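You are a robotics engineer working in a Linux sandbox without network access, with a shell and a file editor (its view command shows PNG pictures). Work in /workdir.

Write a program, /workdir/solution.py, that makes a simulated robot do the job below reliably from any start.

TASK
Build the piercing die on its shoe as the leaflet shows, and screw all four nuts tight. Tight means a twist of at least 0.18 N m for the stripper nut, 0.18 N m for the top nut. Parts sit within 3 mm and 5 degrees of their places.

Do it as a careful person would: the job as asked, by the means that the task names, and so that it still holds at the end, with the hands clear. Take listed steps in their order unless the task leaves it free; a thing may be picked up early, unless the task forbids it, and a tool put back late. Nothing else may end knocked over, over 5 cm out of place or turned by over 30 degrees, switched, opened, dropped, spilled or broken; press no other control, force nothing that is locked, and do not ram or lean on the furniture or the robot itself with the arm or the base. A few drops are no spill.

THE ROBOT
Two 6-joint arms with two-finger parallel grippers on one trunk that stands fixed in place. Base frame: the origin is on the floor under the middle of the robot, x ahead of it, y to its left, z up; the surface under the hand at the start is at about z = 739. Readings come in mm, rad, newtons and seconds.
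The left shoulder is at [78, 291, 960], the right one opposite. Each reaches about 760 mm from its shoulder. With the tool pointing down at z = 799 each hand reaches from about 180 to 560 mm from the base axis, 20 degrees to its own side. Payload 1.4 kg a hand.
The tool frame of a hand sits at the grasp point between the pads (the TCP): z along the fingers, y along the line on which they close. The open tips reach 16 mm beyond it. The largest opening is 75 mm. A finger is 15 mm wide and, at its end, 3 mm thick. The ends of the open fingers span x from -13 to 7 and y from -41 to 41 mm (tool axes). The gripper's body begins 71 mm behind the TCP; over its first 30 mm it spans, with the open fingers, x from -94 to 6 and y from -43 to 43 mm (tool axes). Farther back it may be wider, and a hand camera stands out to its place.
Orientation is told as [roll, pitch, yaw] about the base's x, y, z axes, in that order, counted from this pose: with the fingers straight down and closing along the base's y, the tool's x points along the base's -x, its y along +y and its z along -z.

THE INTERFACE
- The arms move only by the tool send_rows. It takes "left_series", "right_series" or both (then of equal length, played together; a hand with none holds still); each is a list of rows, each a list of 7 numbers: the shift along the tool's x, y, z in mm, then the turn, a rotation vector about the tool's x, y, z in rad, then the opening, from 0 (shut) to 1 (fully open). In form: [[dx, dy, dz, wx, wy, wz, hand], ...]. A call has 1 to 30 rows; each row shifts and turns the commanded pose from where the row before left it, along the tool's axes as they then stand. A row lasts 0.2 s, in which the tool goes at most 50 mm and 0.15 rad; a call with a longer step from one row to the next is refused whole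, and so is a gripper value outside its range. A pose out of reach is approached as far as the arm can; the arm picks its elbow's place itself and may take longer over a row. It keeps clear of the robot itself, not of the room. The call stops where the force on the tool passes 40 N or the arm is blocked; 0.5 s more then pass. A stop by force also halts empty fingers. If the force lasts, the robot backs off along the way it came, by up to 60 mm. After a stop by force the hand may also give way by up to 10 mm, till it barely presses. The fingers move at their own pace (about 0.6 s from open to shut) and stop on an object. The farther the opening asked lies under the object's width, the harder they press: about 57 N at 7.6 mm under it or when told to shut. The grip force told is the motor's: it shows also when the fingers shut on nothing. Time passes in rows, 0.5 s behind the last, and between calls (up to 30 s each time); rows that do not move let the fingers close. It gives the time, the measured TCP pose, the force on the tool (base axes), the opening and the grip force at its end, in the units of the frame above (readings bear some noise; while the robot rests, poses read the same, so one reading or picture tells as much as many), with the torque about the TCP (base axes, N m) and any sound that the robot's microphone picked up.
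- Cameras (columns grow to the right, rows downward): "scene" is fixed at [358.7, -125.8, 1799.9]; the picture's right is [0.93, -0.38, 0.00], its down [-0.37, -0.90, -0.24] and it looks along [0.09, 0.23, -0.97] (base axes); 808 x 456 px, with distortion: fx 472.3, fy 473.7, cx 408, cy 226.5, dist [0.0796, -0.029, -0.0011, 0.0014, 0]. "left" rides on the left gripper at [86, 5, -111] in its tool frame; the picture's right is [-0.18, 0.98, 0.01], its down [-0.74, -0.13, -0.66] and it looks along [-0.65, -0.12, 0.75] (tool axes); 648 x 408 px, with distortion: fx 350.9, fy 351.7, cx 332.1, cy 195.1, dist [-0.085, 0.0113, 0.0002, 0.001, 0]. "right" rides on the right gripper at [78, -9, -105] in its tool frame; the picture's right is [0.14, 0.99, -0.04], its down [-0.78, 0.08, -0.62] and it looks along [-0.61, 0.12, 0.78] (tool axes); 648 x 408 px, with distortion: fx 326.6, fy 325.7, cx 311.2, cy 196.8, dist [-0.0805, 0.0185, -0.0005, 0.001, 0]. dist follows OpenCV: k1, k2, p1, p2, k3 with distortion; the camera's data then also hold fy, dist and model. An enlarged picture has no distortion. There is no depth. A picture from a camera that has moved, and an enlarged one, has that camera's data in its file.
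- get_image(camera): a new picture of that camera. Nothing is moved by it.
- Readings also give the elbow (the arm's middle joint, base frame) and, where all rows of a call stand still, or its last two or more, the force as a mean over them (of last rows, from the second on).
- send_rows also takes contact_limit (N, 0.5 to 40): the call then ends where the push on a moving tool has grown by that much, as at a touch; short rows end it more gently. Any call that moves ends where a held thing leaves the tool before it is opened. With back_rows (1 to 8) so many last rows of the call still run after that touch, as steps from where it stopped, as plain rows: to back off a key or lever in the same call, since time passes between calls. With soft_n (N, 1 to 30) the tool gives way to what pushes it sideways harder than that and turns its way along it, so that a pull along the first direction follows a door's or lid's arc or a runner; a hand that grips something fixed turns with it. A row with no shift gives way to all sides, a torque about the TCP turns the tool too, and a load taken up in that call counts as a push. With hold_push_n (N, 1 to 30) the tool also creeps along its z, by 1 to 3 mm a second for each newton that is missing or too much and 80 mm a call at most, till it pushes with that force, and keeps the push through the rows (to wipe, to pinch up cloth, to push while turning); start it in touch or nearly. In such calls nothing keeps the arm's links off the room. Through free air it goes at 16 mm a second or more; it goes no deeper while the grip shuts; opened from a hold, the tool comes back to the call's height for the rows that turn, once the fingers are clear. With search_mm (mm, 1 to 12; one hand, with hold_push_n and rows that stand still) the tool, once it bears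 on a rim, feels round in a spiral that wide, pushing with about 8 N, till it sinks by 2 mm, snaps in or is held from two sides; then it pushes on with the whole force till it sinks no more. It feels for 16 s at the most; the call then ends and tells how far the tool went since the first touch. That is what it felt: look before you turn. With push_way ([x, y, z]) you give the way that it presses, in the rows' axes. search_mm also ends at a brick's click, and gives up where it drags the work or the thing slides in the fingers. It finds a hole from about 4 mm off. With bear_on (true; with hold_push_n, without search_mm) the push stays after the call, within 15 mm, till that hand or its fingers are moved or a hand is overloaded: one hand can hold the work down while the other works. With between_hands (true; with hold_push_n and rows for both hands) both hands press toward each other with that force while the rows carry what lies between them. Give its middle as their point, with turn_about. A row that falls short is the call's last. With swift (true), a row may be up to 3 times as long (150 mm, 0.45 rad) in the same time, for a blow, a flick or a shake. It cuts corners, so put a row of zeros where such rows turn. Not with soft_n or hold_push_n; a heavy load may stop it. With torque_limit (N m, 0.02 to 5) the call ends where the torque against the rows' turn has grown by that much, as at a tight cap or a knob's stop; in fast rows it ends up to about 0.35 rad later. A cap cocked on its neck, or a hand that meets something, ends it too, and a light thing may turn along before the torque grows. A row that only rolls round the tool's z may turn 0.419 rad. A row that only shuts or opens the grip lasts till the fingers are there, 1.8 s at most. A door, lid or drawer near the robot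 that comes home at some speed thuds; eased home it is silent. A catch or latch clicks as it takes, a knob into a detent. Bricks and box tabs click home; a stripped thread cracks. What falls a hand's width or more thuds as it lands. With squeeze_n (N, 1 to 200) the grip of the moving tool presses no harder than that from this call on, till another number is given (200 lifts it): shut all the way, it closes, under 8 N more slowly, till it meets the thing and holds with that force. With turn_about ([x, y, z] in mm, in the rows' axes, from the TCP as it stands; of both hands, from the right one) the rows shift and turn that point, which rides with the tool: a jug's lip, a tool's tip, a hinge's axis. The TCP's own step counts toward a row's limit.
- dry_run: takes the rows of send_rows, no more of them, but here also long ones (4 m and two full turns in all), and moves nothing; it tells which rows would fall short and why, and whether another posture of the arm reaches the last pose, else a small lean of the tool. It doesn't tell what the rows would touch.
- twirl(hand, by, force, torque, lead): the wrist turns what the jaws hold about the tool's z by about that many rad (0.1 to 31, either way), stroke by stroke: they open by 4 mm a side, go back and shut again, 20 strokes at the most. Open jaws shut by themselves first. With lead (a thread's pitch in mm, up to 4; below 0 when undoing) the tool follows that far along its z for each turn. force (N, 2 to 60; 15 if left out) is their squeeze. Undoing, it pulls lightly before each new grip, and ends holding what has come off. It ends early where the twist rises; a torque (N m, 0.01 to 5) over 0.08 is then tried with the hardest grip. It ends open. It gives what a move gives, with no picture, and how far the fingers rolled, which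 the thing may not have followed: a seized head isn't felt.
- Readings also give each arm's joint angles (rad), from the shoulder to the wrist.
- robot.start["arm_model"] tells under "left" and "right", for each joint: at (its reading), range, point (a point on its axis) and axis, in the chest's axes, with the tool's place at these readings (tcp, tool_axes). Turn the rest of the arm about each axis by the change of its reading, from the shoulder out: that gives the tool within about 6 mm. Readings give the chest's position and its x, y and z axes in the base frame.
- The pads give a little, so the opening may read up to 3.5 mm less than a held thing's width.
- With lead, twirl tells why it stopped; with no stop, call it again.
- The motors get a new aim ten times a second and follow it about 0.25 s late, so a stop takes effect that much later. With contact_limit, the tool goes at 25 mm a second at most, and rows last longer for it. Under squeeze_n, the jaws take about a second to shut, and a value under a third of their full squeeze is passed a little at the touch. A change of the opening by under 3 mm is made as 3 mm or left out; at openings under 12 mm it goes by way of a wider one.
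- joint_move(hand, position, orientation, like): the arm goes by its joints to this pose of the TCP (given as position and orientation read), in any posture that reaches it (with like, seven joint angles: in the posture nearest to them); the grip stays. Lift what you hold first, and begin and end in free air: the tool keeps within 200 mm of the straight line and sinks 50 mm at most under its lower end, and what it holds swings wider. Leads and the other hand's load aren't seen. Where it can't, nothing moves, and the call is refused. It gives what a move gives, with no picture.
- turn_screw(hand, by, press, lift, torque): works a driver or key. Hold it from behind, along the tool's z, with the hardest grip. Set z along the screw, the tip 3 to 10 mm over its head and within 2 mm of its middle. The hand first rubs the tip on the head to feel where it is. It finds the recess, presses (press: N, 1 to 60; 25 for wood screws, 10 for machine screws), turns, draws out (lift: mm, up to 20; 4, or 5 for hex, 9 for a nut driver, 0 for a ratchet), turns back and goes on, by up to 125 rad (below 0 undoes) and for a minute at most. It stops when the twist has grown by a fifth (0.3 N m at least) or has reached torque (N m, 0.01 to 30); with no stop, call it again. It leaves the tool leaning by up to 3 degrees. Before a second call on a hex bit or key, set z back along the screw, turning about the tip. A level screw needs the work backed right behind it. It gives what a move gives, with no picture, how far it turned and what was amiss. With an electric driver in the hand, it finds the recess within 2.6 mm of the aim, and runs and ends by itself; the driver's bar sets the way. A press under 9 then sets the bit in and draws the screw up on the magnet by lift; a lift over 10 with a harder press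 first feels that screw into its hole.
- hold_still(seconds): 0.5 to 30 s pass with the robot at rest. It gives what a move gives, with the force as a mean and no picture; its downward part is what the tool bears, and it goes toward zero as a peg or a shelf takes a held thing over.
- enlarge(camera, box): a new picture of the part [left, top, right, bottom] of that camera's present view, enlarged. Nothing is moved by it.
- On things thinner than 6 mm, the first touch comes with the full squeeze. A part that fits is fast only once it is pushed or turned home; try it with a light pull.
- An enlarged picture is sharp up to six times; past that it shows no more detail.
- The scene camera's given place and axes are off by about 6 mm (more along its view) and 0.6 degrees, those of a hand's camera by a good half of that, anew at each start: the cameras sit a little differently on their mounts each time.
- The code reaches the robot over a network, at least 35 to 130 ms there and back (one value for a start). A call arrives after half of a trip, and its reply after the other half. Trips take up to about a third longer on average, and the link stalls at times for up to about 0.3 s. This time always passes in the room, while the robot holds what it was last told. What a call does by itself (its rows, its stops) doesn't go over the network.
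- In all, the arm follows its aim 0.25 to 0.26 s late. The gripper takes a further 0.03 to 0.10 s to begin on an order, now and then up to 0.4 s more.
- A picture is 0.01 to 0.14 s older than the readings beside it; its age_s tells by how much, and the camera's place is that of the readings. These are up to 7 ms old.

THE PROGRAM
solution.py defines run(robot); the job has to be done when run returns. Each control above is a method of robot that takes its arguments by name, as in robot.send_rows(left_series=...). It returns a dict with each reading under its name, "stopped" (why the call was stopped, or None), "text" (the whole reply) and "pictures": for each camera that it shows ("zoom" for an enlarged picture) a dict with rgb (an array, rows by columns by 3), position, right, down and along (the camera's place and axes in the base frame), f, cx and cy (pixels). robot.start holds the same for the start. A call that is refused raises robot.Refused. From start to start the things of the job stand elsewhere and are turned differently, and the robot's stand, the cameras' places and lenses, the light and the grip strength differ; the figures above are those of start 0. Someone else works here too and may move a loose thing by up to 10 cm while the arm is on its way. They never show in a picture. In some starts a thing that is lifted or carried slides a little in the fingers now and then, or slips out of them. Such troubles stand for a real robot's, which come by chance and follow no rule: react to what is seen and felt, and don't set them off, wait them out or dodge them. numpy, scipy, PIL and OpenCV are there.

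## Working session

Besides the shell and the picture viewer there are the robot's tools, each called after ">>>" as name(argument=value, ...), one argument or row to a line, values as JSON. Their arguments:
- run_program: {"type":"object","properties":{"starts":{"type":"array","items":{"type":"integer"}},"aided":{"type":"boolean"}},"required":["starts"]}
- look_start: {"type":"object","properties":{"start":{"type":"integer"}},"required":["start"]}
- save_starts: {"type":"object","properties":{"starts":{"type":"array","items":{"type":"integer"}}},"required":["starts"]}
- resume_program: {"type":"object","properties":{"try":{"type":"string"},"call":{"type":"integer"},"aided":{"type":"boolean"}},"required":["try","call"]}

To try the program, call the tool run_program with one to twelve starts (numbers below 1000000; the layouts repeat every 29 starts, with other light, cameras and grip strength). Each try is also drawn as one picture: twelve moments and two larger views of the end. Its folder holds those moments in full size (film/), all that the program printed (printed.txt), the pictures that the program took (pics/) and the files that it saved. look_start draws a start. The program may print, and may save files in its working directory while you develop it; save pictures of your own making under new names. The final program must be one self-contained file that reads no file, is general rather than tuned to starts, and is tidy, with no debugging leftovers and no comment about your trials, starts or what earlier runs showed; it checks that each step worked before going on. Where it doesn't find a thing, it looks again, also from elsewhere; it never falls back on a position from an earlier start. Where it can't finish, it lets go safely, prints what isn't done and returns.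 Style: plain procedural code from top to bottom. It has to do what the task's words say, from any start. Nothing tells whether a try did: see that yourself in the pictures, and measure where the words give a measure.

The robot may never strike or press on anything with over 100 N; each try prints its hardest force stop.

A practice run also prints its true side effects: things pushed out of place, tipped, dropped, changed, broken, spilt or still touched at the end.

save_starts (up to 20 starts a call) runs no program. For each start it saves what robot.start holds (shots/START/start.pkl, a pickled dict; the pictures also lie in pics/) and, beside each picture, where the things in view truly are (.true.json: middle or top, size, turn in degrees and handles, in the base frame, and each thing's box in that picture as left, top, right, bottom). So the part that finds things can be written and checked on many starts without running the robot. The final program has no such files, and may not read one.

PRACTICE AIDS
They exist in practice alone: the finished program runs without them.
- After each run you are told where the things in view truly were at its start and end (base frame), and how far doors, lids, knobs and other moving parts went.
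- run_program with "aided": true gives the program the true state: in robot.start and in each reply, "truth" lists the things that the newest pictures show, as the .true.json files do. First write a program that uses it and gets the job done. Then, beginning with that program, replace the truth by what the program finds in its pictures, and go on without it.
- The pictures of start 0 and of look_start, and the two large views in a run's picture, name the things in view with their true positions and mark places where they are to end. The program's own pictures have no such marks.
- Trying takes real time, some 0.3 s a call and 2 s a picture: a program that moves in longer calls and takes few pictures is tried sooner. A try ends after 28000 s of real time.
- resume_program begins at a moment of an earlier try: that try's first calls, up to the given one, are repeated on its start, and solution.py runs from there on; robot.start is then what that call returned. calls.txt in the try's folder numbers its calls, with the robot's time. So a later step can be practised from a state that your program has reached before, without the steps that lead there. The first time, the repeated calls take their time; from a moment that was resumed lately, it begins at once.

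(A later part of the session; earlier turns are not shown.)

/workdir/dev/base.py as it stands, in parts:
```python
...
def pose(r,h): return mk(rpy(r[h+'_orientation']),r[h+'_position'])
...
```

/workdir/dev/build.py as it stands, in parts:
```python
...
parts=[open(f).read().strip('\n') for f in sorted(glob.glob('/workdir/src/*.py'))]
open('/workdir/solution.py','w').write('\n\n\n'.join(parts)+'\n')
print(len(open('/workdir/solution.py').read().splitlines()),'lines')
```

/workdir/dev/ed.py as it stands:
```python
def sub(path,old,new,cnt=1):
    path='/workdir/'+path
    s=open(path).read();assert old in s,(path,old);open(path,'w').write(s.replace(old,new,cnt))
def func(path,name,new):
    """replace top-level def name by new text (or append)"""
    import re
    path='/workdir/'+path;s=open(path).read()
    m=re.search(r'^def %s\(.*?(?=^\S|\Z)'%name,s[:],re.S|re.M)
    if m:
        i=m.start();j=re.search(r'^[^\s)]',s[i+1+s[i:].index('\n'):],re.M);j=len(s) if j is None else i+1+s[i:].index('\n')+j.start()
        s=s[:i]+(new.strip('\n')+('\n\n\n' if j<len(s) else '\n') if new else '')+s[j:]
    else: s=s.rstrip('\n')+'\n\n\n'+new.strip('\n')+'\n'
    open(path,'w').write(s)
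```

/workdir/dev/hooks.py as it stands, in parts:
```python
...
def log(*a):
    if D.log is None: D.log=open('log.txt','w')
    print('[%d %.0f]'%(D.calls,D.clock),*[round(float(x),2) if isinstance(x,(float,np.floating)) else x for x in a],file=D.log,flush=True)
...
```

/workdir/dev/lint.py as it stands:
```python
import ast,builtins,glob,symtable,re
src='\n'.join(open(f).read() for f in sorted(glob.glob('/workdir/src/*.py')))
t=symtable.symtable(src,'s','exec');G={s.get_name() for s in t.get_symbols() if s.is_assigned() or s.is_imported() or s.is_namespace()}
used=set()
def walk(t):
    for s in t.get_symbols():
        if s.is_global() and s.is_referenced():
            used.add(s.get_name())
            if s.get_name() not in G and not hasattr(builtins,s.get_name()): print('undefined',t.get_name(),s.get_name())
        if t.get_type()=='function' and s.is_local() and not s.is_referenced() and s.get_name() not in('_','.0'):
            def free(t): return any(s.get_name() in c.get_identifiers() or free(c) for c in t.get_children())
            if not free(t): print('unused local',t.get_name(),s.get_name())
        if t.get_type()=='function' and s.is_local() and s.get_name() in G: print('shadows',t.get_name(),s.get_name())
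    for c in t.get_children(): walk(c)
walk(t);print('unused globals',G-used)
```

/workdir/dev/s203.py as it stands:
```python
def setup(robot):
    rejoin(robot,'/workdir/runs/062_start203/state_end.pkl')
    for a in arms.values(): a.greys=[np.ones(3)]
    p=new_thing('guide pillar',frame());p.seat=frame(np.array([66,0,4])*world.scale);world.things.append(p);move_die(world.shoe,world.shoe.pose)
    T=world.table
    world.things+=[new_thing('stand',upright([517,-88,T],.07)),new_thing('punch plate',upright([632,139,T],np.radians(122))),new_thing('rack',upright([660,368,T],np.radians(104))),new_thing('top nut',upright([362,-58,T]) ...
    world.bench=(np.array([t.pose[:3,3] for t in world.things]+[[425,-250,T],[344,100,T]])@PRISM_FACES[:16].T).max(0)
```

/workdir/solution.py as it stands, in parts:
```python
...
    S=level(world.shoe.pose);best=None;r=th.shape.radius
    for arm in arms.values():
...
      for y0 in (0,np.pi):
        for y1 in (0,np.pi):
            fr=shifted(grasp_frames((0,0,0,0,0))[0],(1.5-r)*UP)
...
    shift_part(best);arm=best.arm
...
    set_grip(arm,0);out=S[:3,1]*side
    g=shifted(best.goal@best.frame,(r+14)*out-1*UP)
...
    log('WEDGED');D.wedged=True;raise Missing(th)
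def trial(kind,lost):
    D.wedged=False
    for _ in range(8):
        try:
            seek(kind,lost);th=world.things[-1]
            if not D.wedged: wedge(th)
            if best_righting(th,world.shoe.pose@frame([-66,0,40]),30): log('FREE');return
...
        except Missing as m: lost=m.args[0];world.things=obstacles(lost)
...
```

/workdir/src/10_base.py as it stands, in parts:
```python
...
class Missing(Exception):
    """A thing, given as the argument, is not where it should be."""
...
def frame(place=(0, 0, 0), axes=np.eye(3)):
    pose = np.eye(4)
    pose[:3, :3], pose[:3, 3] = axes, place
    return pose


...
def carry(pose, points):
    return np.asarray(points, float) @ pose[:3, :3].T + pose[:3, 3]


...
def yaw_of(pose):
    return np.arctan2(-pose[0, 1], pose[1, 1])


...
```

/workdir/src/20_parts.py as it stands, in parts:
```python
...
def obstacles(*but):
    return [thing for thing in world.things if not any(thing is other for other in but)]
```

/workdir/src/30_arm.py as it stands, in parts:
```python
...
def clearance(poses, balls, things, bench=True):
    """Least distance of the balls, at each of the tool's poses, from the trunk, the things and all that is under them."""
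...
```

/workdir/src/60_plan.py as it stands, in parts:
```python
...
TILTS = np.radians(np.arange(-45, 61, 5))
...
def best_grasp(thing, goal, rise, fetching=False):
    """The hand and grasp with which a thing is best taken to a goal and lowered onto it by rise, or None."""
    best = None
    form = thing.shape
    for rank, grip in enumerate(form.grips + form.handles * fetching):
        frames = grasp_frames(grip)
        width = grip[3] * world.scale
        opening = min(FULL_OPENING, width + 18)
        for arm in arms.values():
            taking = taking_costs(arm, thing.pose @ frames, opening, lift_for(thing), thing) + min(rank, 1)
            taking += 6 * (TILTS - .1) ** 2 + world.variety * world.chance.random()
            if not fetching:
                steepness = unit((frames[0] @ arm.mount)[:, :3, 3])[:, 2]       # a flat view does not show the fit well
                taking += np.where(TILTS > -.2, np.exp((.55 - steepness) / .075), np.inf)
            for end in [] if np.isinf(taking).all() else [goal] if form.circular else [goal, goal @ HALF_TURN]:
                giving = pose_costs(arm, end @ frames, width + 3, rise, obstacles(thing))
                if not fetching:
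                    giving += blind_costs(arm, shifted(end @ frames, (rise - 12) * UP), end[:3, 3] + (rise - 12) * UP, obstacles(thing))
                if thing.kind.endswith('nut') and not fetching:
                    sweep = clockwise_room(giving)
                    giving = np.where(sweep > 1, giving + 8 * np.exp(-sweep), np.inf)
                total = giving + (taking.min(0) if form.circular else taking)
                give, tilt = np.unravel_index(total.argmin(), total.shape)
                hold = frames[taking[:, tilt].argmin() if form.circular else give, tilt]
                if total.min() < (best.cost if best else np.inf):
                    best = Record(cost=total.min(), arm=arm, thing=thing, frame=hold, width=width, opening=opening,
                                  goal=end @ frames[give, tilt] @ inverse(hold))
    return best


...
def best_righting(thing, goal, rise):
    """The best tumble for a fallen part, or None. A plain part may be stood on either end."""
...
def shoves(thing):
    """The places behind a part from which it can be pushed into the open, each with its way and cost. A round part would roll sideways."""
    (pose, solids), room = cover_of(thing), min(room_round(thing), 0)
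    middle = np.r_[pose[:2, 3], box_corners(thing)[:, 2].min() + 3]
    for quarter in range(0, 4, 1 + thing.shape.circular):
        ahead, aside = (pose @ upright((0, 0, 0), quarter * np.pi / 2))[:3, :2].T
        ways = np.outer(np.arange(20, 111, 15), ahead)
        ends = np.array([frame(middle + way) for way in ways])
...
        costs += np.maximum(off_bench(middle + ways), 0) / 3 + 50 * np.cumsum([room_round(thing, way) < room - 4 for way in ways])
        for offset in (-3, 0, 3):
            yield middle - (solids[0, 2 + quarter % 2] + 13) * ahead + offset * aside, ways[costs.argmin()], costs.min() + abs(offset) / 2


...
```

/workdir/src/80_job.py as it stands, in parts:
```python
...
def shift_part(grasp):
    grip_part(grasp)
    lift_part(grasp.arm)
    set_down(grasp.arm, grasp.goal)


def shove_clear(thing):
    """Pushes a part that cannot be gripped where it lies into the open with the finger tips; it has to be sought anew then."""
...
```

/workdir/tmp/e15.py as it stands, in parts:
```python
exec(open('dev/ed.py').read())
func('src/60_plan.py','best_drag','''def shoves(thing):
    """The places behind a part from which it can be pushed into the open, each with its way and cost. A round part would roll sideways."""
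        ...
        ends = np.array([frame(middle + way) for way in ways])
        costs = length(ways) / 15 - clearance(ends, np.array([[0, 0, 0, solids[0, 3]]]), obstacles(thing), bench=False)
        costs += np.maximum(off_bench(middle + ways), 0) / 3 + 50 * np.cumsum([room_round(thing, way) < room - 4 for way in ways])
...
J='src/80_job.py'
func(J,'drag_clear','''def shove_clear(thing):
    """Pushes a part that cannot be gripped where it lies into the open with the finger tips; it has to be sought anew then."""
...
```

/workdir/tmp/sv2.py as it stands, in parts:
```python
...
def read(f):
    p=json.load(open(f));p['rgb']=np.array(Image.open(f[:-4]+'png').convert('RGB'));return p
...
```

```bash
cd /workdir && python3 - <<'E'
exec(open('dev/ed.py').read())
sub('src/60_plan.py',"- clearance(ends, np.array([[0, 0, 0, solids[0, 3]]]), obstacles(thing), bench=False)","- np.minimum(clearance(ends, np.array([[0, 0, 0, solids[0, 3]]]), obstacles(thing), bench=False), 16)")
s=open('solution.py').read().replace('drag_clear','shove_clear').replace('x=-40','x=-15').replace('33+r+20','33+r+24').replace('-35*out','-38*out').replace("log('NOWEDGE');shove_clear(th)","log('NOWEDGE');g=best_righting(th,world.shoe.pose,30);return")
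s=s.replace("""    for arm in arms.values():
      for y0 in (0,np.pi):""","""    for arm in arms.values():
     for dy in (0,.5,-.5,1,-1):
      for y0 in (0,np.pi):""").replace("np.r_[carry(S,[x,side*(33+r+24),0])[:2],world.table+r+3],yaw_of(S)+y1)","np.r_[carry(S,[x-60*bool(dy),side*(33+r+24+40*bool(dy)),0])[:2],world.table+r+3],yaw_of(S)+y1+dy)").replace("+6*TILTS**2;","+6*TILTS**2+30*abs(dy);").replace("Record(cost=c[i],","Record(dy=dy,cost=c[i],").replace("    shift_part(best);arm=best.arm\n","    shift_part(best);arm=best.arm\n    if best.dy: raise Missing(th)\n")
open('solution.py','w').write(s)
E
cat solution.py | sed -n 6,24p
```

```text
def wedge(th,side=1,x=-15):
    S=level(world.shoe.pose);best=None;r=th.shape.radius
    for arm in arms.values():
     for dy in (0,.5,-.5,1,-1):
      for y0 in (0,np.pi):
        for y1 in (0,np.pi):
            fr=shifted(grasp_frames((0,0,0,0,0))[0],(1.5-r)*UP)
            takes=upright(middle_of(th),yaw_of(th.pose)+y0)@fr;gives=upright(np.r_[carry(S,[x-60*bool(dy),side*(33+r+24+40*bool(dy)),0])[:2],world.table+r+3],yaw_of(S)+y1+dy)@fr
            c=taking_costs(arm,takes,2*r+18,15,th)+pose_costs(arm,gives,2*r+18,15,obstacles(th))+6*TILTS**2+30*abs(dy);i=c.argmin()
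            if not best or c[i]<best.cost: best=Record(dy=dy,cost=c[i],arm=arm,thing=th,frame=inverse(th.pose)@takes[i],width=7.8 if th.shape.dangles else 2*r,opening=2*r+18,goal=gives[i]@inverse(takes[i])@th.pose)
    if not np.isfinite(best.cost): log('NOWEDGE');g=best_righting(th,world.shoe.pose,30);return
    shift_part(best);arm=best.arm
    if best.dy: raise Missing(th)
    set_grip(arm,0);out=S[:3,1]*side
    g=shifted(best.goal@best.frame,(r+14)*out-1*UP)
    travel(arm,shifted(g,35*UP));steer(arm,g);glide(arm,shifted(arm.aim,-38*out),2);glide(arm,shifted(arm.aim,10*out),3);rise_clear(arm)
    log('WEDGED');D.wedged=True;raise Missing(th)
def trial(kind,lost):
    D.wedged=False
```

>>> resume_program(
  try="048_start203",
  call=869,
)

```text
start 203: the program ran to its end; ended at 1262 s after 7 calls; force stops 0; side effects: none; picture: runs/068_start203/film.png
truly, at the start (base frame, mm): die shoe middle [528.0, 78.0, 763.0], turned -95.0 degrees; stripper plate middle [517.0, -80.0, 760.0], turned 4.0 degrees; punch plate middle [630.0, 145.0, 756.0], turned 122.0 degrees; backing plate middle [510.0, 333.0, 749.0], turned 68.0 degrees; die button middle [425.0, -243.0, 747.0], turned 170.0 degrees; strip guide middle [426.0, 40.0, 745.0], turned -30.0 degrees; guide pillar middle [651.0, 398.0, 793.0], turned 52.0 degrees; die spring middle [494.0, 433.0, 764.0], turned 163.0 degrees; headed punch middle [648.0, -103.0, 777.0], turned -88.0 degrees; die button middle [584.0, 9.0, 747.0], turned 97.0 degrees; strip guide middle [456.0, 235.0, 745.0], turned -69.0 degrees; guide pillar middle [664.0, 346.0, 793.0], turned 75.0 degrees; die spring middle [392.0, 134.0, 764.0], turned 178.0 degrees; headed punch middle [674.0, -146.0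, 777.0], turned 170.0 degrees; stripper nut middle [344.0, 106.0, 746.0], turned -18.0 degrees; top nut middle [362.0, -50.0, 746.0], turned 112.0 degrees
truly, at the end (base frame, mm): die shoe middle [527.0, 78.0, 763.0], turned -96.0 degrees; stripper plate middle [527.0, 78.0, 776.0], turned 84.0 degrees; punch plate middle [612.0, 120.0, 756.0], turned 115.0 degrees; backing plate middle [510.0, 333.0, 749.0], turned 68.0 degrees; strip guide middle [524.0, 42.0, 767.0], turned 84.0 degrees; guide pillar middle [534.0, 144.0, 789.0], turned -45.0 degrees; die spring middle [494.0, 433.0, 764.0], turned 163.0 degrees; headed punch middle [648.0, -103.0, 777.0], turned -88.0 degrees; strip guide middle [531.0, 114.0, 767.0], turned -96.0 degrees; guide pillar middle [537.0, -65.0, 746.0], turned 79.0 degrees; die spring middle [392.0, 134.0, 764.0], turned 178.0 degrees; headed punch middle [674.0, -146.0, 777.0], turned 170.0 degrees; stripper nut middle [531.0, 114.0, 787.0], turned -32.0 degrees; top nut middle [362.0, -50.0, 746.0], turned 112.0 degrees; stripper nut middle [523.0, 42.0, 787.0], turned 38.0 degrees; top nut middle [431.0, 120.0, 746.0], turned -142.0 degrees
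EXC <run_path>.Unfinished: a guide pillar cannot be taken where it lies
```

```bash
cd /workdir; grep -v "   fit\|travel\|steer\| two\|cand\|TRUTH\|cross\|lying \[\]\|FIT" runs/068_start203/log.txt | cut -c1-170 | head -60
```

```text
[2 1249] SEEK guide pillar guide pillar(534,-73,0.0 y-0 l0)
[5 1257] lying ['guide pillar(581,-83,6.9 y169 l90)'] 1
[7 1262] lying ['guide pillar(582,-83,6.9 y170 l90)'] 2
[7 1262] SEEK found guide pillar(582,-83,6.9 y170 l90)
[7 1262] SHOVE guide pillar(582,-83,6.9 y170 l90) None cpu 0.63
[7 1262] Traceback (most recent call last):
  File "<string>", line 77, in run
  File "solution.py", line 35, in test
    seek('guide pillar',new_thing('guide pillar',upright([534,-73,world.table])));shove_clear(world.things[-1])
                                                                                  ~~~~~~~~~~~^^^^^^^^^^^^^^^^^^
  File "/workdir/src/80_job.py", line 19, in shove_clear
    raise Unfinished('a %s cannot be taken where it lies' % thing.kind)
<run_path>.Unfinished: a guide pillar cannot be taken where it lies

[7 1262] end cpu 4.96 wall 12.43 MB 120
```

```bash
cd /workdir && cp solution.py tmp/harness_shove.py && cat solution.py | head -80 && python3 dev/lint.py | grep -E "undefined|unused gl"; wc -l src/*.py; cat dev/build.py
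```

```text
SRC='/workdir/src'
exec(open('/workdir/dev/hooks.py').read())
exec(open('/workdir/dev/adopt.py').read())
exec(open('/workdir/dev/s203.py').read())
D.limit=800
def wedge(th,side=1,x=-15):
    S=level(world.shoe.pose);best=None;r=th.shape.radius
    for arm in arms.values():
     for dy in (0,.5,-.5,1,-1):
      for y0 in (0,np.pi):
        for y1 in (0,np.pi):
            fr=shifted(grasp_frames((0,0,0,0,0))[0],(1.5-r)*UP)
            takes=upright(middle_of(th),yaw_of(th.pose)+y0)@fr;gives=upright(np.r_[carry(S,[x-60*bool(dy),side*(33+r+24+40*bool(dy)),0])[:2],world.table+r+3],yaw_of(S)+y1+dy)@fr
            c=taking_costs(arm,takes,2*r+18,15,th)+pose_costs(arm,gives,2*r+18,15,obstacles(th))+6*TILTS**2+30*abs(dy);i=c.argmin()
            if not best or c[i]<best.cost: best=Record(dy=dy,cost=c[i],arm=arm,thing=th,frame=inverse(th.pose)@takes[i],width=7.8 if th.shape.dangles else 2*r,opening=2*r+18,goal=gives[i]@inverse(takes[i])@th.pose)
    if not np.isfinite(best.cost): log('NOWEDGE');g=best_righting(th,world.shoe.pose,30);return
    shift_part(best);arm=best.arm
    if best.dy: raise Missing(th)
    set_grip(arm,0);out=S[:3,1]*side
    g=shifted(best.goal@best.frame,(r+14)*out-1*UP)
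    travel(arm,shifted(g,35*UP));steer(arm,g);glide(arm,shifted(arm.aim,-38*out),2);glide(arm,shifted(arm.aim,10*out),3);rise_clear(arm)
    log('WEDGED');D.wedged=True;raise Missing(th)
def trial(kind,lost):
    D.wedged=False
    for _ in range(8):
        try:
            seek(kind,lost);th=world.things[-1]
            if not D.wedged: wedge(th)
            if best_righting(th,world.shoe.pose@frame([-66,0,40]),30): log('FREE');return
            shove_clear(th)
        except Missing as m: lost=m.args[0];world.things=obstacles(lost)
def test(robot):
    setup(robot)
    try:
        seek('guide pillar',new_thing('guide pillar',upright([534,-73,world.table])));shove_clear(world.things[-1])
    except Missing as m: lost=m.args[0];world.things=obstacles(lost)
    trial('guide pillar',lost)
run=guarded(test)
unused globals {'run', '_'}
   102 src/10_base.py
   116 src/20_parts.py
   280 src/30_arm.py
   345 src/40_vision.py
   159 src/50_calib.py
   437 src/55_survey.py
   254 src/60_plan.py
   565 src/70_handle.py
   146 src/80_job.py
  2404 total
import glob,re
parts=[open(f).read().strip('\n') for f in sorted(glob.glob('/workdir/src/*.py'))]
open('/workdir/solution.py','w').write('\n\n\n'.join(parts)+'\n')
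print(len(open('/workdir/solution.py').read().splitlines()),'lines')
```

```bash
cd /workdir && cat src/80_job.py
```

```text
# ----------------------------------------------------------------- the job

# A step fails, or a picture shows too little to reckon with.
MISHAPS = (Unfinished, cv2.error, np.linalg.LinAlgError, ValueError, IndexError)


def shift_part(grasp):
    grip_part(grasp)
    lift_part(grasp.arm)
    set_down(grasp.arm, grasp.goal)


def shove_clear(thing):
    """Pushes a part that cannot be gripped where it lies into the open with the finger tips; it has to be sought anew then."""
    plan = best_shove(thing)
    if not plan:
        world.things = obstacles(thing)
        raise Unfinished('a %s cannot be taken where it lies' % thing.kind)
    arm, over = plan.arm, top_of(thing) - carry(thing.pose @ plan.frame, TIP)[2]
    park(other_arm(arm))
    arm.grip = 0.
    travel(arm, shifted(thing.pose @ plan.frame, (over + 35) * UP))
    try:
        for reach, height in ((22, over + 15), (5, 4)):
            locate(arm, thing, reach)
            steer(arm, within_reach(arm, shifted(thing.pose @ plan.frame, height * UP)))
        arm.tare = min(arm.force[2], 5)
        bear_down(arm, 4, arm.pose[2, 3] - 5, 8)
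        glide(arm, shifted(arm.aim, (2 + max(push_of(arm), 0) / 1.5) * UP), 4)
        glide(arm, shifted(arm.aim, plan.way), 5, contact_limit=20)
    finally:
        rise_clear(arm)
    raise Missing(thing)


def choose_grasp(kind, goal, rise):
    """The best grasp on a loose part of a kind; one that has fallen over is first stood up, one that lies awkwardly brought nearer."""
    for thing in loose(kind):
        if lean_of(thing.pose) > (.6 if thing.shape.waist else .9):
            tumble = best_righting(thing, goal, rise)
            if not tumble:
                shove_clear(thing)
            if tumble.final:
                return tumble
            shift_part(tumble)
            raise Missing(thing)
    for _ in range(3):
        things = list(filter(lies_on_die, loose(kind))) or loose(kind)
        grasps = [grasp for grasp in (best_grasp(thing, goal, rise) for thing in things) if grasp]
        best = min(grasps, key=lambda grasp: grasp.cost, default=None)
        if best and best.cost < 9 + world.variety:
            break
        relays = [grasp for grasp in (best_relay(thing, goal, rise) for thing in things) if grasp]
        relay = min(relays, key=lambda grasp: grasp.cost, default=None)
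        if not relay or best and best.cost < relay.cost + (10 if kind in RACKS else 3):
            break
        shift_part(relay)
        best = None
    if not best:
        shove_clear(things[0])
    return best


def place_part(step, base, home, entry):
    """Takes a part to its place on the die and lets go; gives the hand, the part and its seat."""
    grasp = choose_grasp(step.kind, shifted(level(base.pose) @ home, step.short * UP), entry - step.short + 14)
    arm, thing, goal = grasp.arm, grasp.thing, inverse(level(base.pose)) @ grasp.goal
    grip_part(grasp)
    try:
        (start_nut if step.kind.endswith('nut') else insert)(arm, base, goal, entry - step.short, step)
        let_go(arm)
        if step.short:
            press_on_top(arm, thing, base.pose @ goal, step.push)
    except Missing:
        if length(difference(thing.pose, base.pose @ goal)[:2]) > 10:
            raise
        let_go(arm)
    rise_clear(arm)
    return arm, thing, shifted(goal, -step.short * UP)


def fit_part(step, place):
    """Puts a part in its place, screws it tight if it is a nut, and checks that it is home."""
    base, nut = fitted(step.base)[0], step.kind.endswith('nut')
    home = frame(np.array([place, 0, step.home]) * world.scale)
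    entry = (step.entry - step.home) * world.scale
    started = nut and nut_on_stud(step.kind, base, home)
    arm, thing, seat = (None, started, home) if started else place_part(step, base, home, entry)
    if nut:
        arm = screw_down(thing, base, seat, entry)
    inspect(arm, thing, base, seat, entry)
    thing.seat = base.seat @ seat


def empty_hands():
    for arm in arms.values():
        if arm.held:
            set_down(arm, best_spot(arm))


def build(step, place):
    """Fits a part, seeking it when it is lost and trying in other ways when that fails."""
    lost, failures, trouble = None, 0, Unfinished('the %s keeps getting lost' % step.kind)
    for _ in range(24):
        world.variety = min(2. * failures, 4.)
        try:
            empty_hands()
            if lost and lies_on_die(lost):
                find_die(fitted(step.base)[0])
            if lacking(step.kind) and (lost or not loose(step.kind)):
                seek(step.kind, lost)
            lost = None
            return fit_part(step._replace(push=28) if failures >= 2 and step.slack else step, place)
        except Missing as missing:
            lost = missing.args[0]
            world.things = obstacles(lost)
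            failures += .2
            print('A %s is no longer where it was; seeking it.' % lost.kind)
        except MISHAPS as failure:
            trouble, failures = Unfinished(failure), failures + 1
            if failures > 5:
                break
            print('Trying again, because %s.' % failure)
    raise trouble


def run(robot):
    start_up(robot)
    try:
        get_bearings()
        survey()
        for step in STEPS:
            base = fitted(step.base)[0]
            for place in sorted(step.places, key=lambda x: -carry(base.pose, [x, 0, 0])[0]):
                build(step, place)
                print('Fitted: %s.' % step.kind)
        print('The die is built and its four nuts are tight.')
    except MISHAPS + (robot.Refused,) as trouble:
        left = ['%d x %s' % (len(step.places) - len(fitted(step.kind)), step.kind) for step in STEPS if len(fitted(step.kind)) < len(step.places)]
        print('Stopped because %s. Not fitted: %s.' % (trouble, ', '.join(left)))
    with suppress(Missing, robot.Refused, *MISHAPS):
        empty_hands()
    for arm in arms.values():
        with suppress(Missing, robot.Refused, *MISHAPS):
            park(arm)
```

```bash
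cd /workdir && python3 - <<'E'
s=open('solution.py').read()
s=s.replace("shove_clear(world.things[-1])","shift_part(best_righting(world.things[-1],world.shoe.pose@frame([-66,0,40]),30));raise Missing(world.things[-1])")
open('solution.py','w').write(s)
E
grep -n "def best_righting" -A42 src/60_plan.py; grep -n "def shoves" -A50 src/60_plan.py
```

```text
218:def best_righting(thing, goal, rise):
219-    """The best tumble for a fallen part, or None. A plain part may be stood on either end."""
220-    tumbles = []
221-    for _ in range(1 + thing.shape.plain if thing.shape.waist else 0):
222-        thing.pose = turned(thing.pose, np.pi * thing.shape.plain * UP, middle_of(thing))
223-        tumbles.append(best_tumble(thing, goal, rise))
224-    best = min(filter(None, tumbles), key=lambda tumble: tumble.cost, default=None)
225-    if best:
226-        thing.pose = best.start
227-    return best
228-
229-
230-def shoves(thing):
231-    """The places behind a part from which it can be pushed into the open, each with its way and cost. A round part would roll sideways."""
232-    (pose, solids), room = cover_of(thing), min(room_round(thing), 0)
233-    middle = np.r_[pose[:2, 3], box_corners(thing)[:, 2].min() + 3]
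234-    for quarter in range(0, 4, 1 + thing.shape.circular):
235-        ahead, aside = (pose @ upright((0, 0, 0), quarter * np.pi / 2))[:3, :2].T
236-        ways = np.outer(np.arange(20, 111, 15), ahead)
237-        ends = np.array([frame(middle + way) for way in ways])
238-        costs = length(ways) / 15 - np.minimum(clearance(ends, np.array([[0, 0, 0, solids[0, 3]]]), obstacles(thing), bench=False), 16)
239-        costs += np.maximum(off_bench(middle + ways), 0) / 3 + 50 * np.cumsum([room_round(thing, way) < room - 4 for way in ways])
240-        for offset in (-3, 0, 3):
241-            yield middle - (solids[0, 2 + quarter % 2] + 13) * ahead + offset * aside, ways[costs.argmin()], costs.min() + abs(offset) / 2
242-
243-
244-def best_shove(thing):
245-    """The hand, its pose behind a part and the way along which it best pushes that part into the open; or None."""
246-    plans, others = [], obstacles(thing)
247-    for place, way, cost in shoves(thing):
248-        poses, way = shifted(grasp_frames((0, 0, 0, 0, None))[:, 1::2], place), way + 9 * unit(way)
249-        for arm in arms.values():
250-            costs = taking_costs(arm, poses, 0, 40, thing) + blind_costs(arm, shifted(poses, 25 * UP), middle_of(thing), others)
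251-            costs += sum(pose_costs(arm, shifted(poses, part * way), 0, 20, others) for part in (.5, 1)) / 2 + 10 * TILTS[1::2] ** 2
252-            pose = poses[np.unravel_index(costs.argmin(), costs.shape)]
253-            plans.append(Record(cost=cost + costs.min(), arm=arm, frame=inverse(thing.pose) @ pose, way=way))
254-    return min((plan for plan in plans if np.isfinite(plan.cost)), key=lambda plan: plan.cost, default=None)
230:def shoves(thing):
231-    """The places behind a part from which it can be pushed into the open, each with its way and cost. A round part would roll sideways."""
232-    (pose, solids), room = cover_of(thing), min(room_round(thing), 0)
233-    middle = np.r_[pose[:2, 3], box_corners(thing)[:, 2].min() + 3]
234-    for quarter in range(0, 4, 1 + thing.shape.circular):
235-        ahead, aside = (pose @ upright((0, 0, 0), quarter * np.pi / 2))[:3, :2].T
236-        ways = np.outer(np.arange(20, 111, 15), ahead)
237-        ends = np.array([frame(middle + way) for way in ways])
238-        costs = length(ways) / 15 - np.minimum(clearance(ends, np.array([[0, 0, 0, solids[0, 3]]]), obstacles(thing), bench=False), 16)
239-        costs += np.maximum(off_bench(middle + ways), 0) / 3 + 50 * np.cumsum([room_round(thing, way) < room - 4 for way in ways])
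240-        for offset in (-3, 0, 3):
241-            yield middle - (solids[0, 2 + quarter % 2] + 13) * ahead + offset * aside, ways[costs.argmin()], costs.min() + abs(offset) / 2
242-
243-
244-def best_shove(thing):
245-    """The hand, its pose behind a part and the way along which it best pushes that part into the open; or None."""
246-    plans, others = [], obstacles(thing)
247-    for place, way, cost in shoves(thing):
248-        poses, way = shifted(grasp_frames((0, 0, 0, 0, None))[:, 1::2], place), way + 9 * unit(way)
249-        for arm in arms.values():
250-            costs = taking_costs(arm, poses, 0, 40, thing) + blind_costs(arm, shifted(poses, 25 * UP), middle_of(thing), others)
251-            costs += sum(pose_costs(arm, shifted(poses, part * way), 0, 20, others) for part in (.5, 1)) / 2 + 10 * TILTS[1::2] ** 2
252-            pose = poses[np.unravel_index(costs.argmin(), costs.shape)]
253-            plans.append(Record(cost=cost + costs.min(), arm=arm, frame=inverse(thing.pose) @ pose, way=way))
254-    return min((plan for plan in plans if np.isfinite(plan.cost)), key=lambda plan: plan.cost, default=None)
```

>>> resume_program(
  try="048_start203",
  call=869,
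)

```text
start 203: the program ran to its end; ended at 1590 s after 163 calls; force stops 0; side effects: none; picture: runs/069_start203/film.png
truly, at the start (base frame, mm): die shoe middle [528.0, 78.0, 763.0], turned -95.0 degrees; stripper plate middle [517.0, -80.0, 760.0], turned 4.0 degrees; punch plate middle [630.0, 145.0, 756.0], turned 122.0 degrees; backing plate middle [510.0, 333.0, 749.0], turned 68.0 degrees; die button middle [425.0, -243.0, 747.0], turned 170.0 degrees; strip guide middle [426.0, 40.0, 745.0], turned -30.0 degrees; guide pillar middle [651.0, 398.0, 793.0], turned 52.0 degrees; die spring middle [494.0, 433.0, 764.0], turned 163.0 degrees; headed punch middle [648.0, -103.0, 777.0], turned -88.0 degrees; die button middle [584.0, 9.0, 747.0], turned 97.0 degrees; strip guide middle [456.0, 235.0, 745.0], turned -69.0 degrees; guide pillar middle [664.0, 346.0, 793.0], turned 75.0 degrees; die spring middle [392.0, 134.0, 764.0], turned 178.0 degrees; headed punch middle [674.0, -146.0, 777.0], turned 170.0 degrees; stripper nut middle [344.0, 106.0, 746.0], turned -18.0 degrees; top nut middle [362.0, -50.0, 746.0], turned 112.0 degrees
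truly, at the end (base frame, mm): die shoe middle [527.0, 78.0, 763.0], turned -96.0 degrees; stripper plate middle [527.0, 78.0, 776.0], turned 84.0 degrees; punch plate middle [612.0, 120.0, 756.0], turned 115.0 degrees; backing plate middle [510.0, 333.0, 749.0], turned 68.0 degrees; strip guide middle [524.0, 42.0, 767.0], turned 84.0 degrees; guide pillar middle [534.0, 144.0, 789.0], turned -45.0 degrees; die spring middle [494.0, 433.0, 764.0], turned 163.0 degrees; headed punch middle [648.0, -103.0, 777.0], turned -88.0 degrees; guide pillar middle [487.0, 76.0, 746.0], turned -6.0 degrees; die spring middle [392.0, 134.0, 764.0], turned 178.0 degrees; headed punch middle [674.0, -146.0, 777.0], turned 170.0 degrees; stripper nut middle [531.0, 114.0, 787.0], turned -32.0 degrees; top nut middle [362.0, -50.0, 746.0], turned 112.0 degrees; stripper nut middle [523.0, 42.0, 787.0], turned 38.0 degrees; top nut middle [431.0, 120.0, 746.0], turned -142.0 degrees; nylon roller middle [400.0, -625.0, 755.0], turned -135.0 degrees
EXC <run_path>.Unfinished: a guide pillar is not to be found
```

```bash
cd /workdir && ls runs/069_start203 && wc -l runs/069_start203/log.txt && tail -70 runs/069_start203/log.txt | cut -c1-200; ls runs/069_start203/pics | tail -40 | tr '\n' ' '
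```

```text
calls.txt
dbg
film
film.png
log.txt
pics
printed.txt
solution.py
180 runs/069_start203/log.txt
[119 1478]    travel right (272,-95,901 y70 t0) miss [ 0.4 -0.1  0.8  0.2 -0.4 -0.1]
[120 1478] lying [] 35
[121 1482]    travel right (356,-99,901 y20 t0) miss [ 1.4 -1.2 -0.9 -0.1 -0.5 -0.2]
[122 1482] lying [] 36
[123 1486]    travel right (438,-101,901 y10 t5) miss [-0.2 -2.1  0.6 -0.2  0.3 -0.1]
[124 1486] cand guide pillar (530,128,1.7 y-0 l1) w73 s1.000
[124 1486] lying [] 37
[125 1490]    travel right (506,-108,901 y10 t15) miss [-0.1  0.  -0.3  0.1  0.1 -0.1]
[126 1490] lying [] 38
[127 1497]    travel right (270,-430,966 y-29 t9) miss [ 2.5  2.2  0.1 -0.2  0.1  0.1]
[128 1500]    travel left (498,106,901 y-10 t15) miss [-0.7 -2.7  0.1 -0.3  0.3  0. ]
[129 1500] cand guide pillar (546,139,-0.0 y0 l2) w18 s1.000 (536,138,8.0 y0 l1) w15 s1.000 (541,138,21.9 y0 l3) w4 s1.000
[129 1500] lying [] 39
[130 1505]    travel left (431,99,901 y-10 t5) miss [-0.5  1.2 -1.3  0.2  0.2  0.3]
[131 1505] cand guide pillar (537,136,-0.0 y2 l1) w47 s1.000 (530,136,8.0 y-0 l1) w39 s1.000 (537,137,22.0 y2 l4) w20 s1.000 (524,136,13.9 y2 l1) w3 s1.000 (560,-93,6.9 y173 l90) w1 s1.000
[131 1505] lying ['guide pillar(560,-93,6.9 y173 l90)'] 40
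[132 1512]    travel left (270,430,966 y29 t9) miss [ 0.1  2.4  2.2  0.2 -0.3 -0.1]
[133 1516]    travel right (517,-92,810 y10 t20) miss [-1.4 -1.   0.9  0.2 -0.   0.6]
[134 1516] lying [] 41
[135 1522]    travel right (270,-430,966 y-29 t9) miss [-1.8  2.8 -0.8 -0.1  0.   0. ]
[136 1526]    travel left (349,99,901 y-20 t0) miss [-2.2 -1.  -0.2 -0.3 -0.1 -0.3]
[137 1526] cand guide pillar (527,139,8.0 y0 l0) w13 s1.000
[137 1526] lying [] 42
[138 1531]    travel left (267,100,901 y-70 t0) miss [ 1.3 -2.2  0.4 -0.4 -0.   0.2]
[139 1531] cand guide pillar (561,-90,6.9 y173 l90) w0 s1.000
[139 1531] lying ['guide pillar(561,-90,6.9 y173 l90)'] 43
[140 1536]    travel left (270,430,966 y29 t9) miss [ 0.5  0.3  2.2  0.4 -0.1  0.4]
[141 1540]    travel right (518,-89,810 y10 t20) miss [ 0.3 -0.7  1.9  0.3  0.3  0.3]
[142 1540] lying [] 44
[143 1546]    travel right (270,-430,966 y-29 t9) miss [ 3.3 -0.4 -0.5  0.2 -0.1 -0.2]
[144 1551]    travel left (267,260,901 y-70 t0) miss [-0.  -0.6  0.6 -0.1  0.3  0.3]
[145 1551] lying [] 45
[146 1557]    travel left (241,229,901 y70 t0) miss [-1.1  0.8  0.5 -0.   0.3 -0.6]
[147 1557] cand guide pillar (242,517,-0.0 y0 l1) w5 s1.000 (240,497,8.0 y0 l2) w1 s1.000
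[147 1557] lying [] 46
[148 1561]    travel left (346,256,901 y-10 t0) miss [ 1.  -0.3 -0.8  0.  -0.2 -0.1]
[149 1561] lying [] 47
[150 1564]    travel left (443,254,901 y-0 t0) miss [ 0.2  2.2  0.7 -0.1  0.3  0.1]
[151 1564] cand guide pillar (535,140,-0.0 y-0 l1) w39 s1.000 (531,143,8.3 y-0 l2) w30 s1.000
[151 1564] lying [] 48
[152 1569]    travel left (512,254,901 y-0 t10) miss [ 1.3  0.7  1.4 -0.  -0.2  0. ]
[153 1569] cand guide pillar (534,145,8.2 y0 l1) w20 s1.000 (535,143,0.0 y-0 l2) w18 s1.000
[153 1569] lying [] 49
[154 1573]    travel left (510,406,901 y10 t10) miss [-0.5 -0.2  1.5  0.1 -0.1 -0.3]
[155 1573] lying [] 50
[156 1576]    travel left (426,408,901 y10 t5) miss [ 0.4 -2.1 -0.7  0.2 -0.   0.2]
[157 1576] lying [] 51
[158 1580]    travel left (341,411,901 y10 t0) miss [-0.1 -0.7  0.7 -0.  -0.2 -0.1]
[159 1580] lying [] 52
[160 1584]    travel left (267,420,901 y-70 t0) miss [ 1.2 -0.6  1.  -0.1 -0.1  0.1]
[161 1584] lying [] 53
[162 1590]    travel left (241,389,901 y70 t0) miss [-1.4  0.5 -1.1 -0.1  0.1 -0.1]
[163 1590] cand guide pillar (240,636,0.0 y-0 l2) w2 s1.000
[163 1590] lying [] 54
[163 1590] RAISE seek Unfinished a guide pillar is not to be found at seek 433
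[163 1590] Traceback (most recent call last):
  File "<string>", line 77, in run
  File "solution.py", line 37, in test
    trial('guide pillar',lost)
    ~~~~~^^^^^^^^^^^^^^^^^^^^^
  File "solution.py", line 27, in trial
    seek(kind,lost);th=world.things[-1]
    ~~~~^^^^^^^^^^^
  File "<string>", line 87, in f
  File "<string>", line 87, in f
  File "/workdir/src/55_survey.py", line 433, in seek
    raise Unfinished('a %s is not to be found' % kind)
<run_path>.Unfinished: a guide pillar is not to be found

[163 1590] end cpu 80.12 wall 302.78 MB 137
1092_left.json 1092_left.png 1094_left.json 1094_left.png 1096_left.json 1096_left.png 931_left.json 931_left.png 933_scene.json 933_scene.png 936_right.json 936_right.png 938_zoom.json 938_zoom.png 940_zoom.json 940_zoom.png 942_zoom.json 942_zoom.png 946_zoom.json 946_zoom.png 957_zoom.json 957_zoom.png 963_zoom.json 963_zoom.png 967_scene.json 967_scene.png 969_right.json 969_right.png 971_zoom.json 971_zoom.png 974_zoom.json 974_zoom.png 978_zoom.json 978_zoom.png 980_zoom.json 980_zoom.png 984_zoom.json 984_zoom.png 990_zoom.json 990_zoom.png 
```

```bash
cd /workdir && grep -n "^def " src/55_survey.py && sed -n '/^def lone_patches/,/^def survey/p' src/55_survey.py
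```

```text
7:def plan_of(view):
28:def resting(form, lean):
34:def peaks(scores, count, apart):
44:def match_face(view, form, lean, level, count):
72:def match_post(view, form, level, count):
92:def right_tint(view, thing):
103:def appraise(view, edges, thing, sway):
119:def at_height(pose, view, height):
125:def leaning(thing):
135:def proposals(view, kind, rests, sway=.01, dropped=False):
154:def merged(found):
170:def view_over(place, height=165., tilt=0., arm=None, turn=0.):
188:def views_over(places, height=165., arm=None):
196:def bench_places(shift):
201:def places_round(place):
207:def move_die(base, pose):
213:def standing(base):
219:def match_die(view, base):
232:def find_die(base, arm=None):
237:def shoe_in_scene():
245:def get_bearings():
261:def lacking(kind):
265:def level_under(place):
271:def take_note(kind, thing):
281:def survey():
305:def off_colour(view):
317:def match_patch(view, thing, reach, turns):
340:def lone_patches(view, size, height):
352:def fallen(view, kind, place):
370:def right_way_round(view, thing):
384:def lying_about(view, kind, place, lost, sway):
406:def settled(thing):
415:def seek(kind, lost):
def lone_patches(view, size, height):
    """The places at a height where a view shows unknown patches of about a size, in square mm."""
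    eye = view.pose[:3, 3]
    _, _, patches, centres = cv2.connectedComponentsWithStats((off_colour(view) > .6).astype(np.uint8))
    for area, centre in zip(patches[1:, 4], centres[1:]):
        ray = view.pose[:3, :3] @ inverse(view.lens) @ np.r_[centre, 1]
        depth = (height - eye[2]) / min(ray[2], -.01)
        middle = eye + depth * ray
        if ray[2] < -.5 and .2 < area * (depth / view.lens[0, 0]) ** 2 / size < 2 and in_sight(view, middle[None], world.things)[0]:
            yield middle


def fallen(view, kind, place):
    """Things of a kind that may lie on their side on the bench. A long part that has rolled against something
    makes no patch of its own, so it is sought next to all things round a place.
    """
    form, found = SHAPES[kind], []
    height = world.table + form.radius * world.scale
    searches = [(middle, True) for middle in lone_patches(view, 2 * form.radius * form.top, height)]
    searches += [(place + [x, y, 0], False) for x in (-90, 0, 90) for y in (-90, 0, 90) if form.top > 30]
    for middle, alone in searches:
        if off_bench(middle) < 60:
            thing = new_thing(kind, shifted(resting(form, np.pi / 2), np.r_[middle[:2], world.table]))
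            match = match_patch(view, thing, 10 if alone else 45, np.arange(24) * np.pi / 12)
            thing.worth, thing.size = 60 * (match - (.4 if alone else .5)), 1
            if thing.worth > 0 and right_tint(view, thing) and (alone or room_round(thing) < 8 and in_sight(view, middle_of(thing)[None])[0]):
                found.append(right_way_round(view, thing))
    return found


def right_way_round(view, thing):
    """Settles what a fallen part's patch leaves open: a punch's head is its dark end, and a short part shows its turn by its edges."""
    ways = [new_thing(thing.kind, turned(thing.pose, yaw * UP, middle_of(thing))) for yaw in YAWS[::3]]
    if thing.kind in RACKS:
        ends = carry(inverse(view.pose), [carry(way.pose, .95 * thing.shape.top * world.scale * UP) for way in ways[::6]])
        thing.pose = ways[6 * sample(smoothed(view, 4), pixels(view.lens, ends)[None])[0].sum(1).argmin()].pose
        return thing
    edges = prepared(view, thing.kind, length(middle_of(thing) - view.pose[:3, 3]))
    for way in ways:
        appraise(view, edges, way, .01)
    thing.worth /= 10
    return max(ways + [thing], key=lambda way: way.worth)


def lying_about(view, kind, place, lost, sway):
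    """Things of a kind, not known yet, that a view shows in any rest on the bench or on the things near a place."""
    form = SHAPES[kind]
    leans = np.arange(1 if kind in RACKS else 1 + form.turns) * np.pi / 2
    perch = world.table + PERCHES.get(kind, 0) * world.scale
    heights = {level_under(place + [x, y, 0]) for x in range(-60, 61, 15) for y in range(-60, 61, 15)} | {world.table, perch}
    heights = {round((height - world.table) / 6): height for height in sorted(heights, reverse=True)}.values()
    found, things = proposals(view, kind, [(lean, height) for lean in leans for height in heights], sway, True), []
    for thing in merged(found + fallen(view, kind, place) if form.waist and form.radius < 40 else found):
        middle, corners = middle_of(thing), sorted(box_corners(thing), key=lambda corner: corner[2])
        foot = corners[0][2]
        perched = kind in PERCHES and lean_of(thing.pose) < .2 and abs(foot - perch) < 4
        grounds = [level_under(middle)] + [level_under((corners[0] + corners[1]) / 2)] * bool(.15 < lean_of(thing.pose) < 1)
        supported = abs(foot - grounds).min() < 6 + 20 * sway or perched and (not lost or length(middle - middle_of(lost)) < 130)
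        hidden_part = len(visible_edges(view, thing, thing.pose, world.things, 3)[0]) < .4 * len(visible_edges(view, thing, thing.pose, [], 3)[0])
        sight = unit(middle - view.pose[:3, 3])
        known = any(length(np.cross(sight, middle - middle_of(other))) < 15 for other in world.things if other.shape is form)
        if supported and not hidden_part and not known and off_bench(middle) < 125 + 100 * form.plain:
            things.append(thing)
    return things


def settled(thing):
    """The thing, set exactly on the face on which it nearly rests."""
    rest = upright((0, 0, 0), yaw_of(thing.pose)) @ resting(thing.shape, round(2 * lean_of(thing.pose) / np.pi) * np.pi / 2)
    turn = difference(thing.pose, rest)[3:]
    if length(turn) < .1:
        thing.pose = turned(thing.pose, turn, middle_of(thing))
    return thing


def seek(kind, lost):
    """Looks for a part, first where it was lost, and makes sure of it by a close look from another side.
    Parts in whose place it lies have been knocked away, and are sought in their turn.
    """
    best = Record(worth=0)
    for place, view in views_over(places_round(middle_of(lost or world.shoe))):
        with suppress(Unfinished):
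            for guess in lying_about(view, kind, place, lost, .01)[:2]:
                middle = middle_of(guess)
                arm = view_over(middle, 60 + top_of(guess) - middle[2], .3, turn=.7)
                for thing in lying_about(look(arm, box_corners(guess, 25)), kind, middle, lost, .1):
                    if thing.worth > best.worth and length(middle_of(thing) - middle) < 20:
                        best = thing
                if best.worth > 4:
                    break
        if best.worth > 4:
            break
    if best.worth < 1.5:
        raise Unfinished('a %s is not to be found' % kind)
    cover, solids = cover_of(best)
    knocked = [other for step in STEPS for other in loose(step.kind) if abs(box_corners(best)[:, 2].min() - other.pose[2, 3]) < 4
               and lean_of(best.pose) < .1 and beside(carry(inverse(cover), other.pose[:3, 3]), solids[0]) < 5]
    world.things = obstacles(*knocked) + [settled(best)]
```

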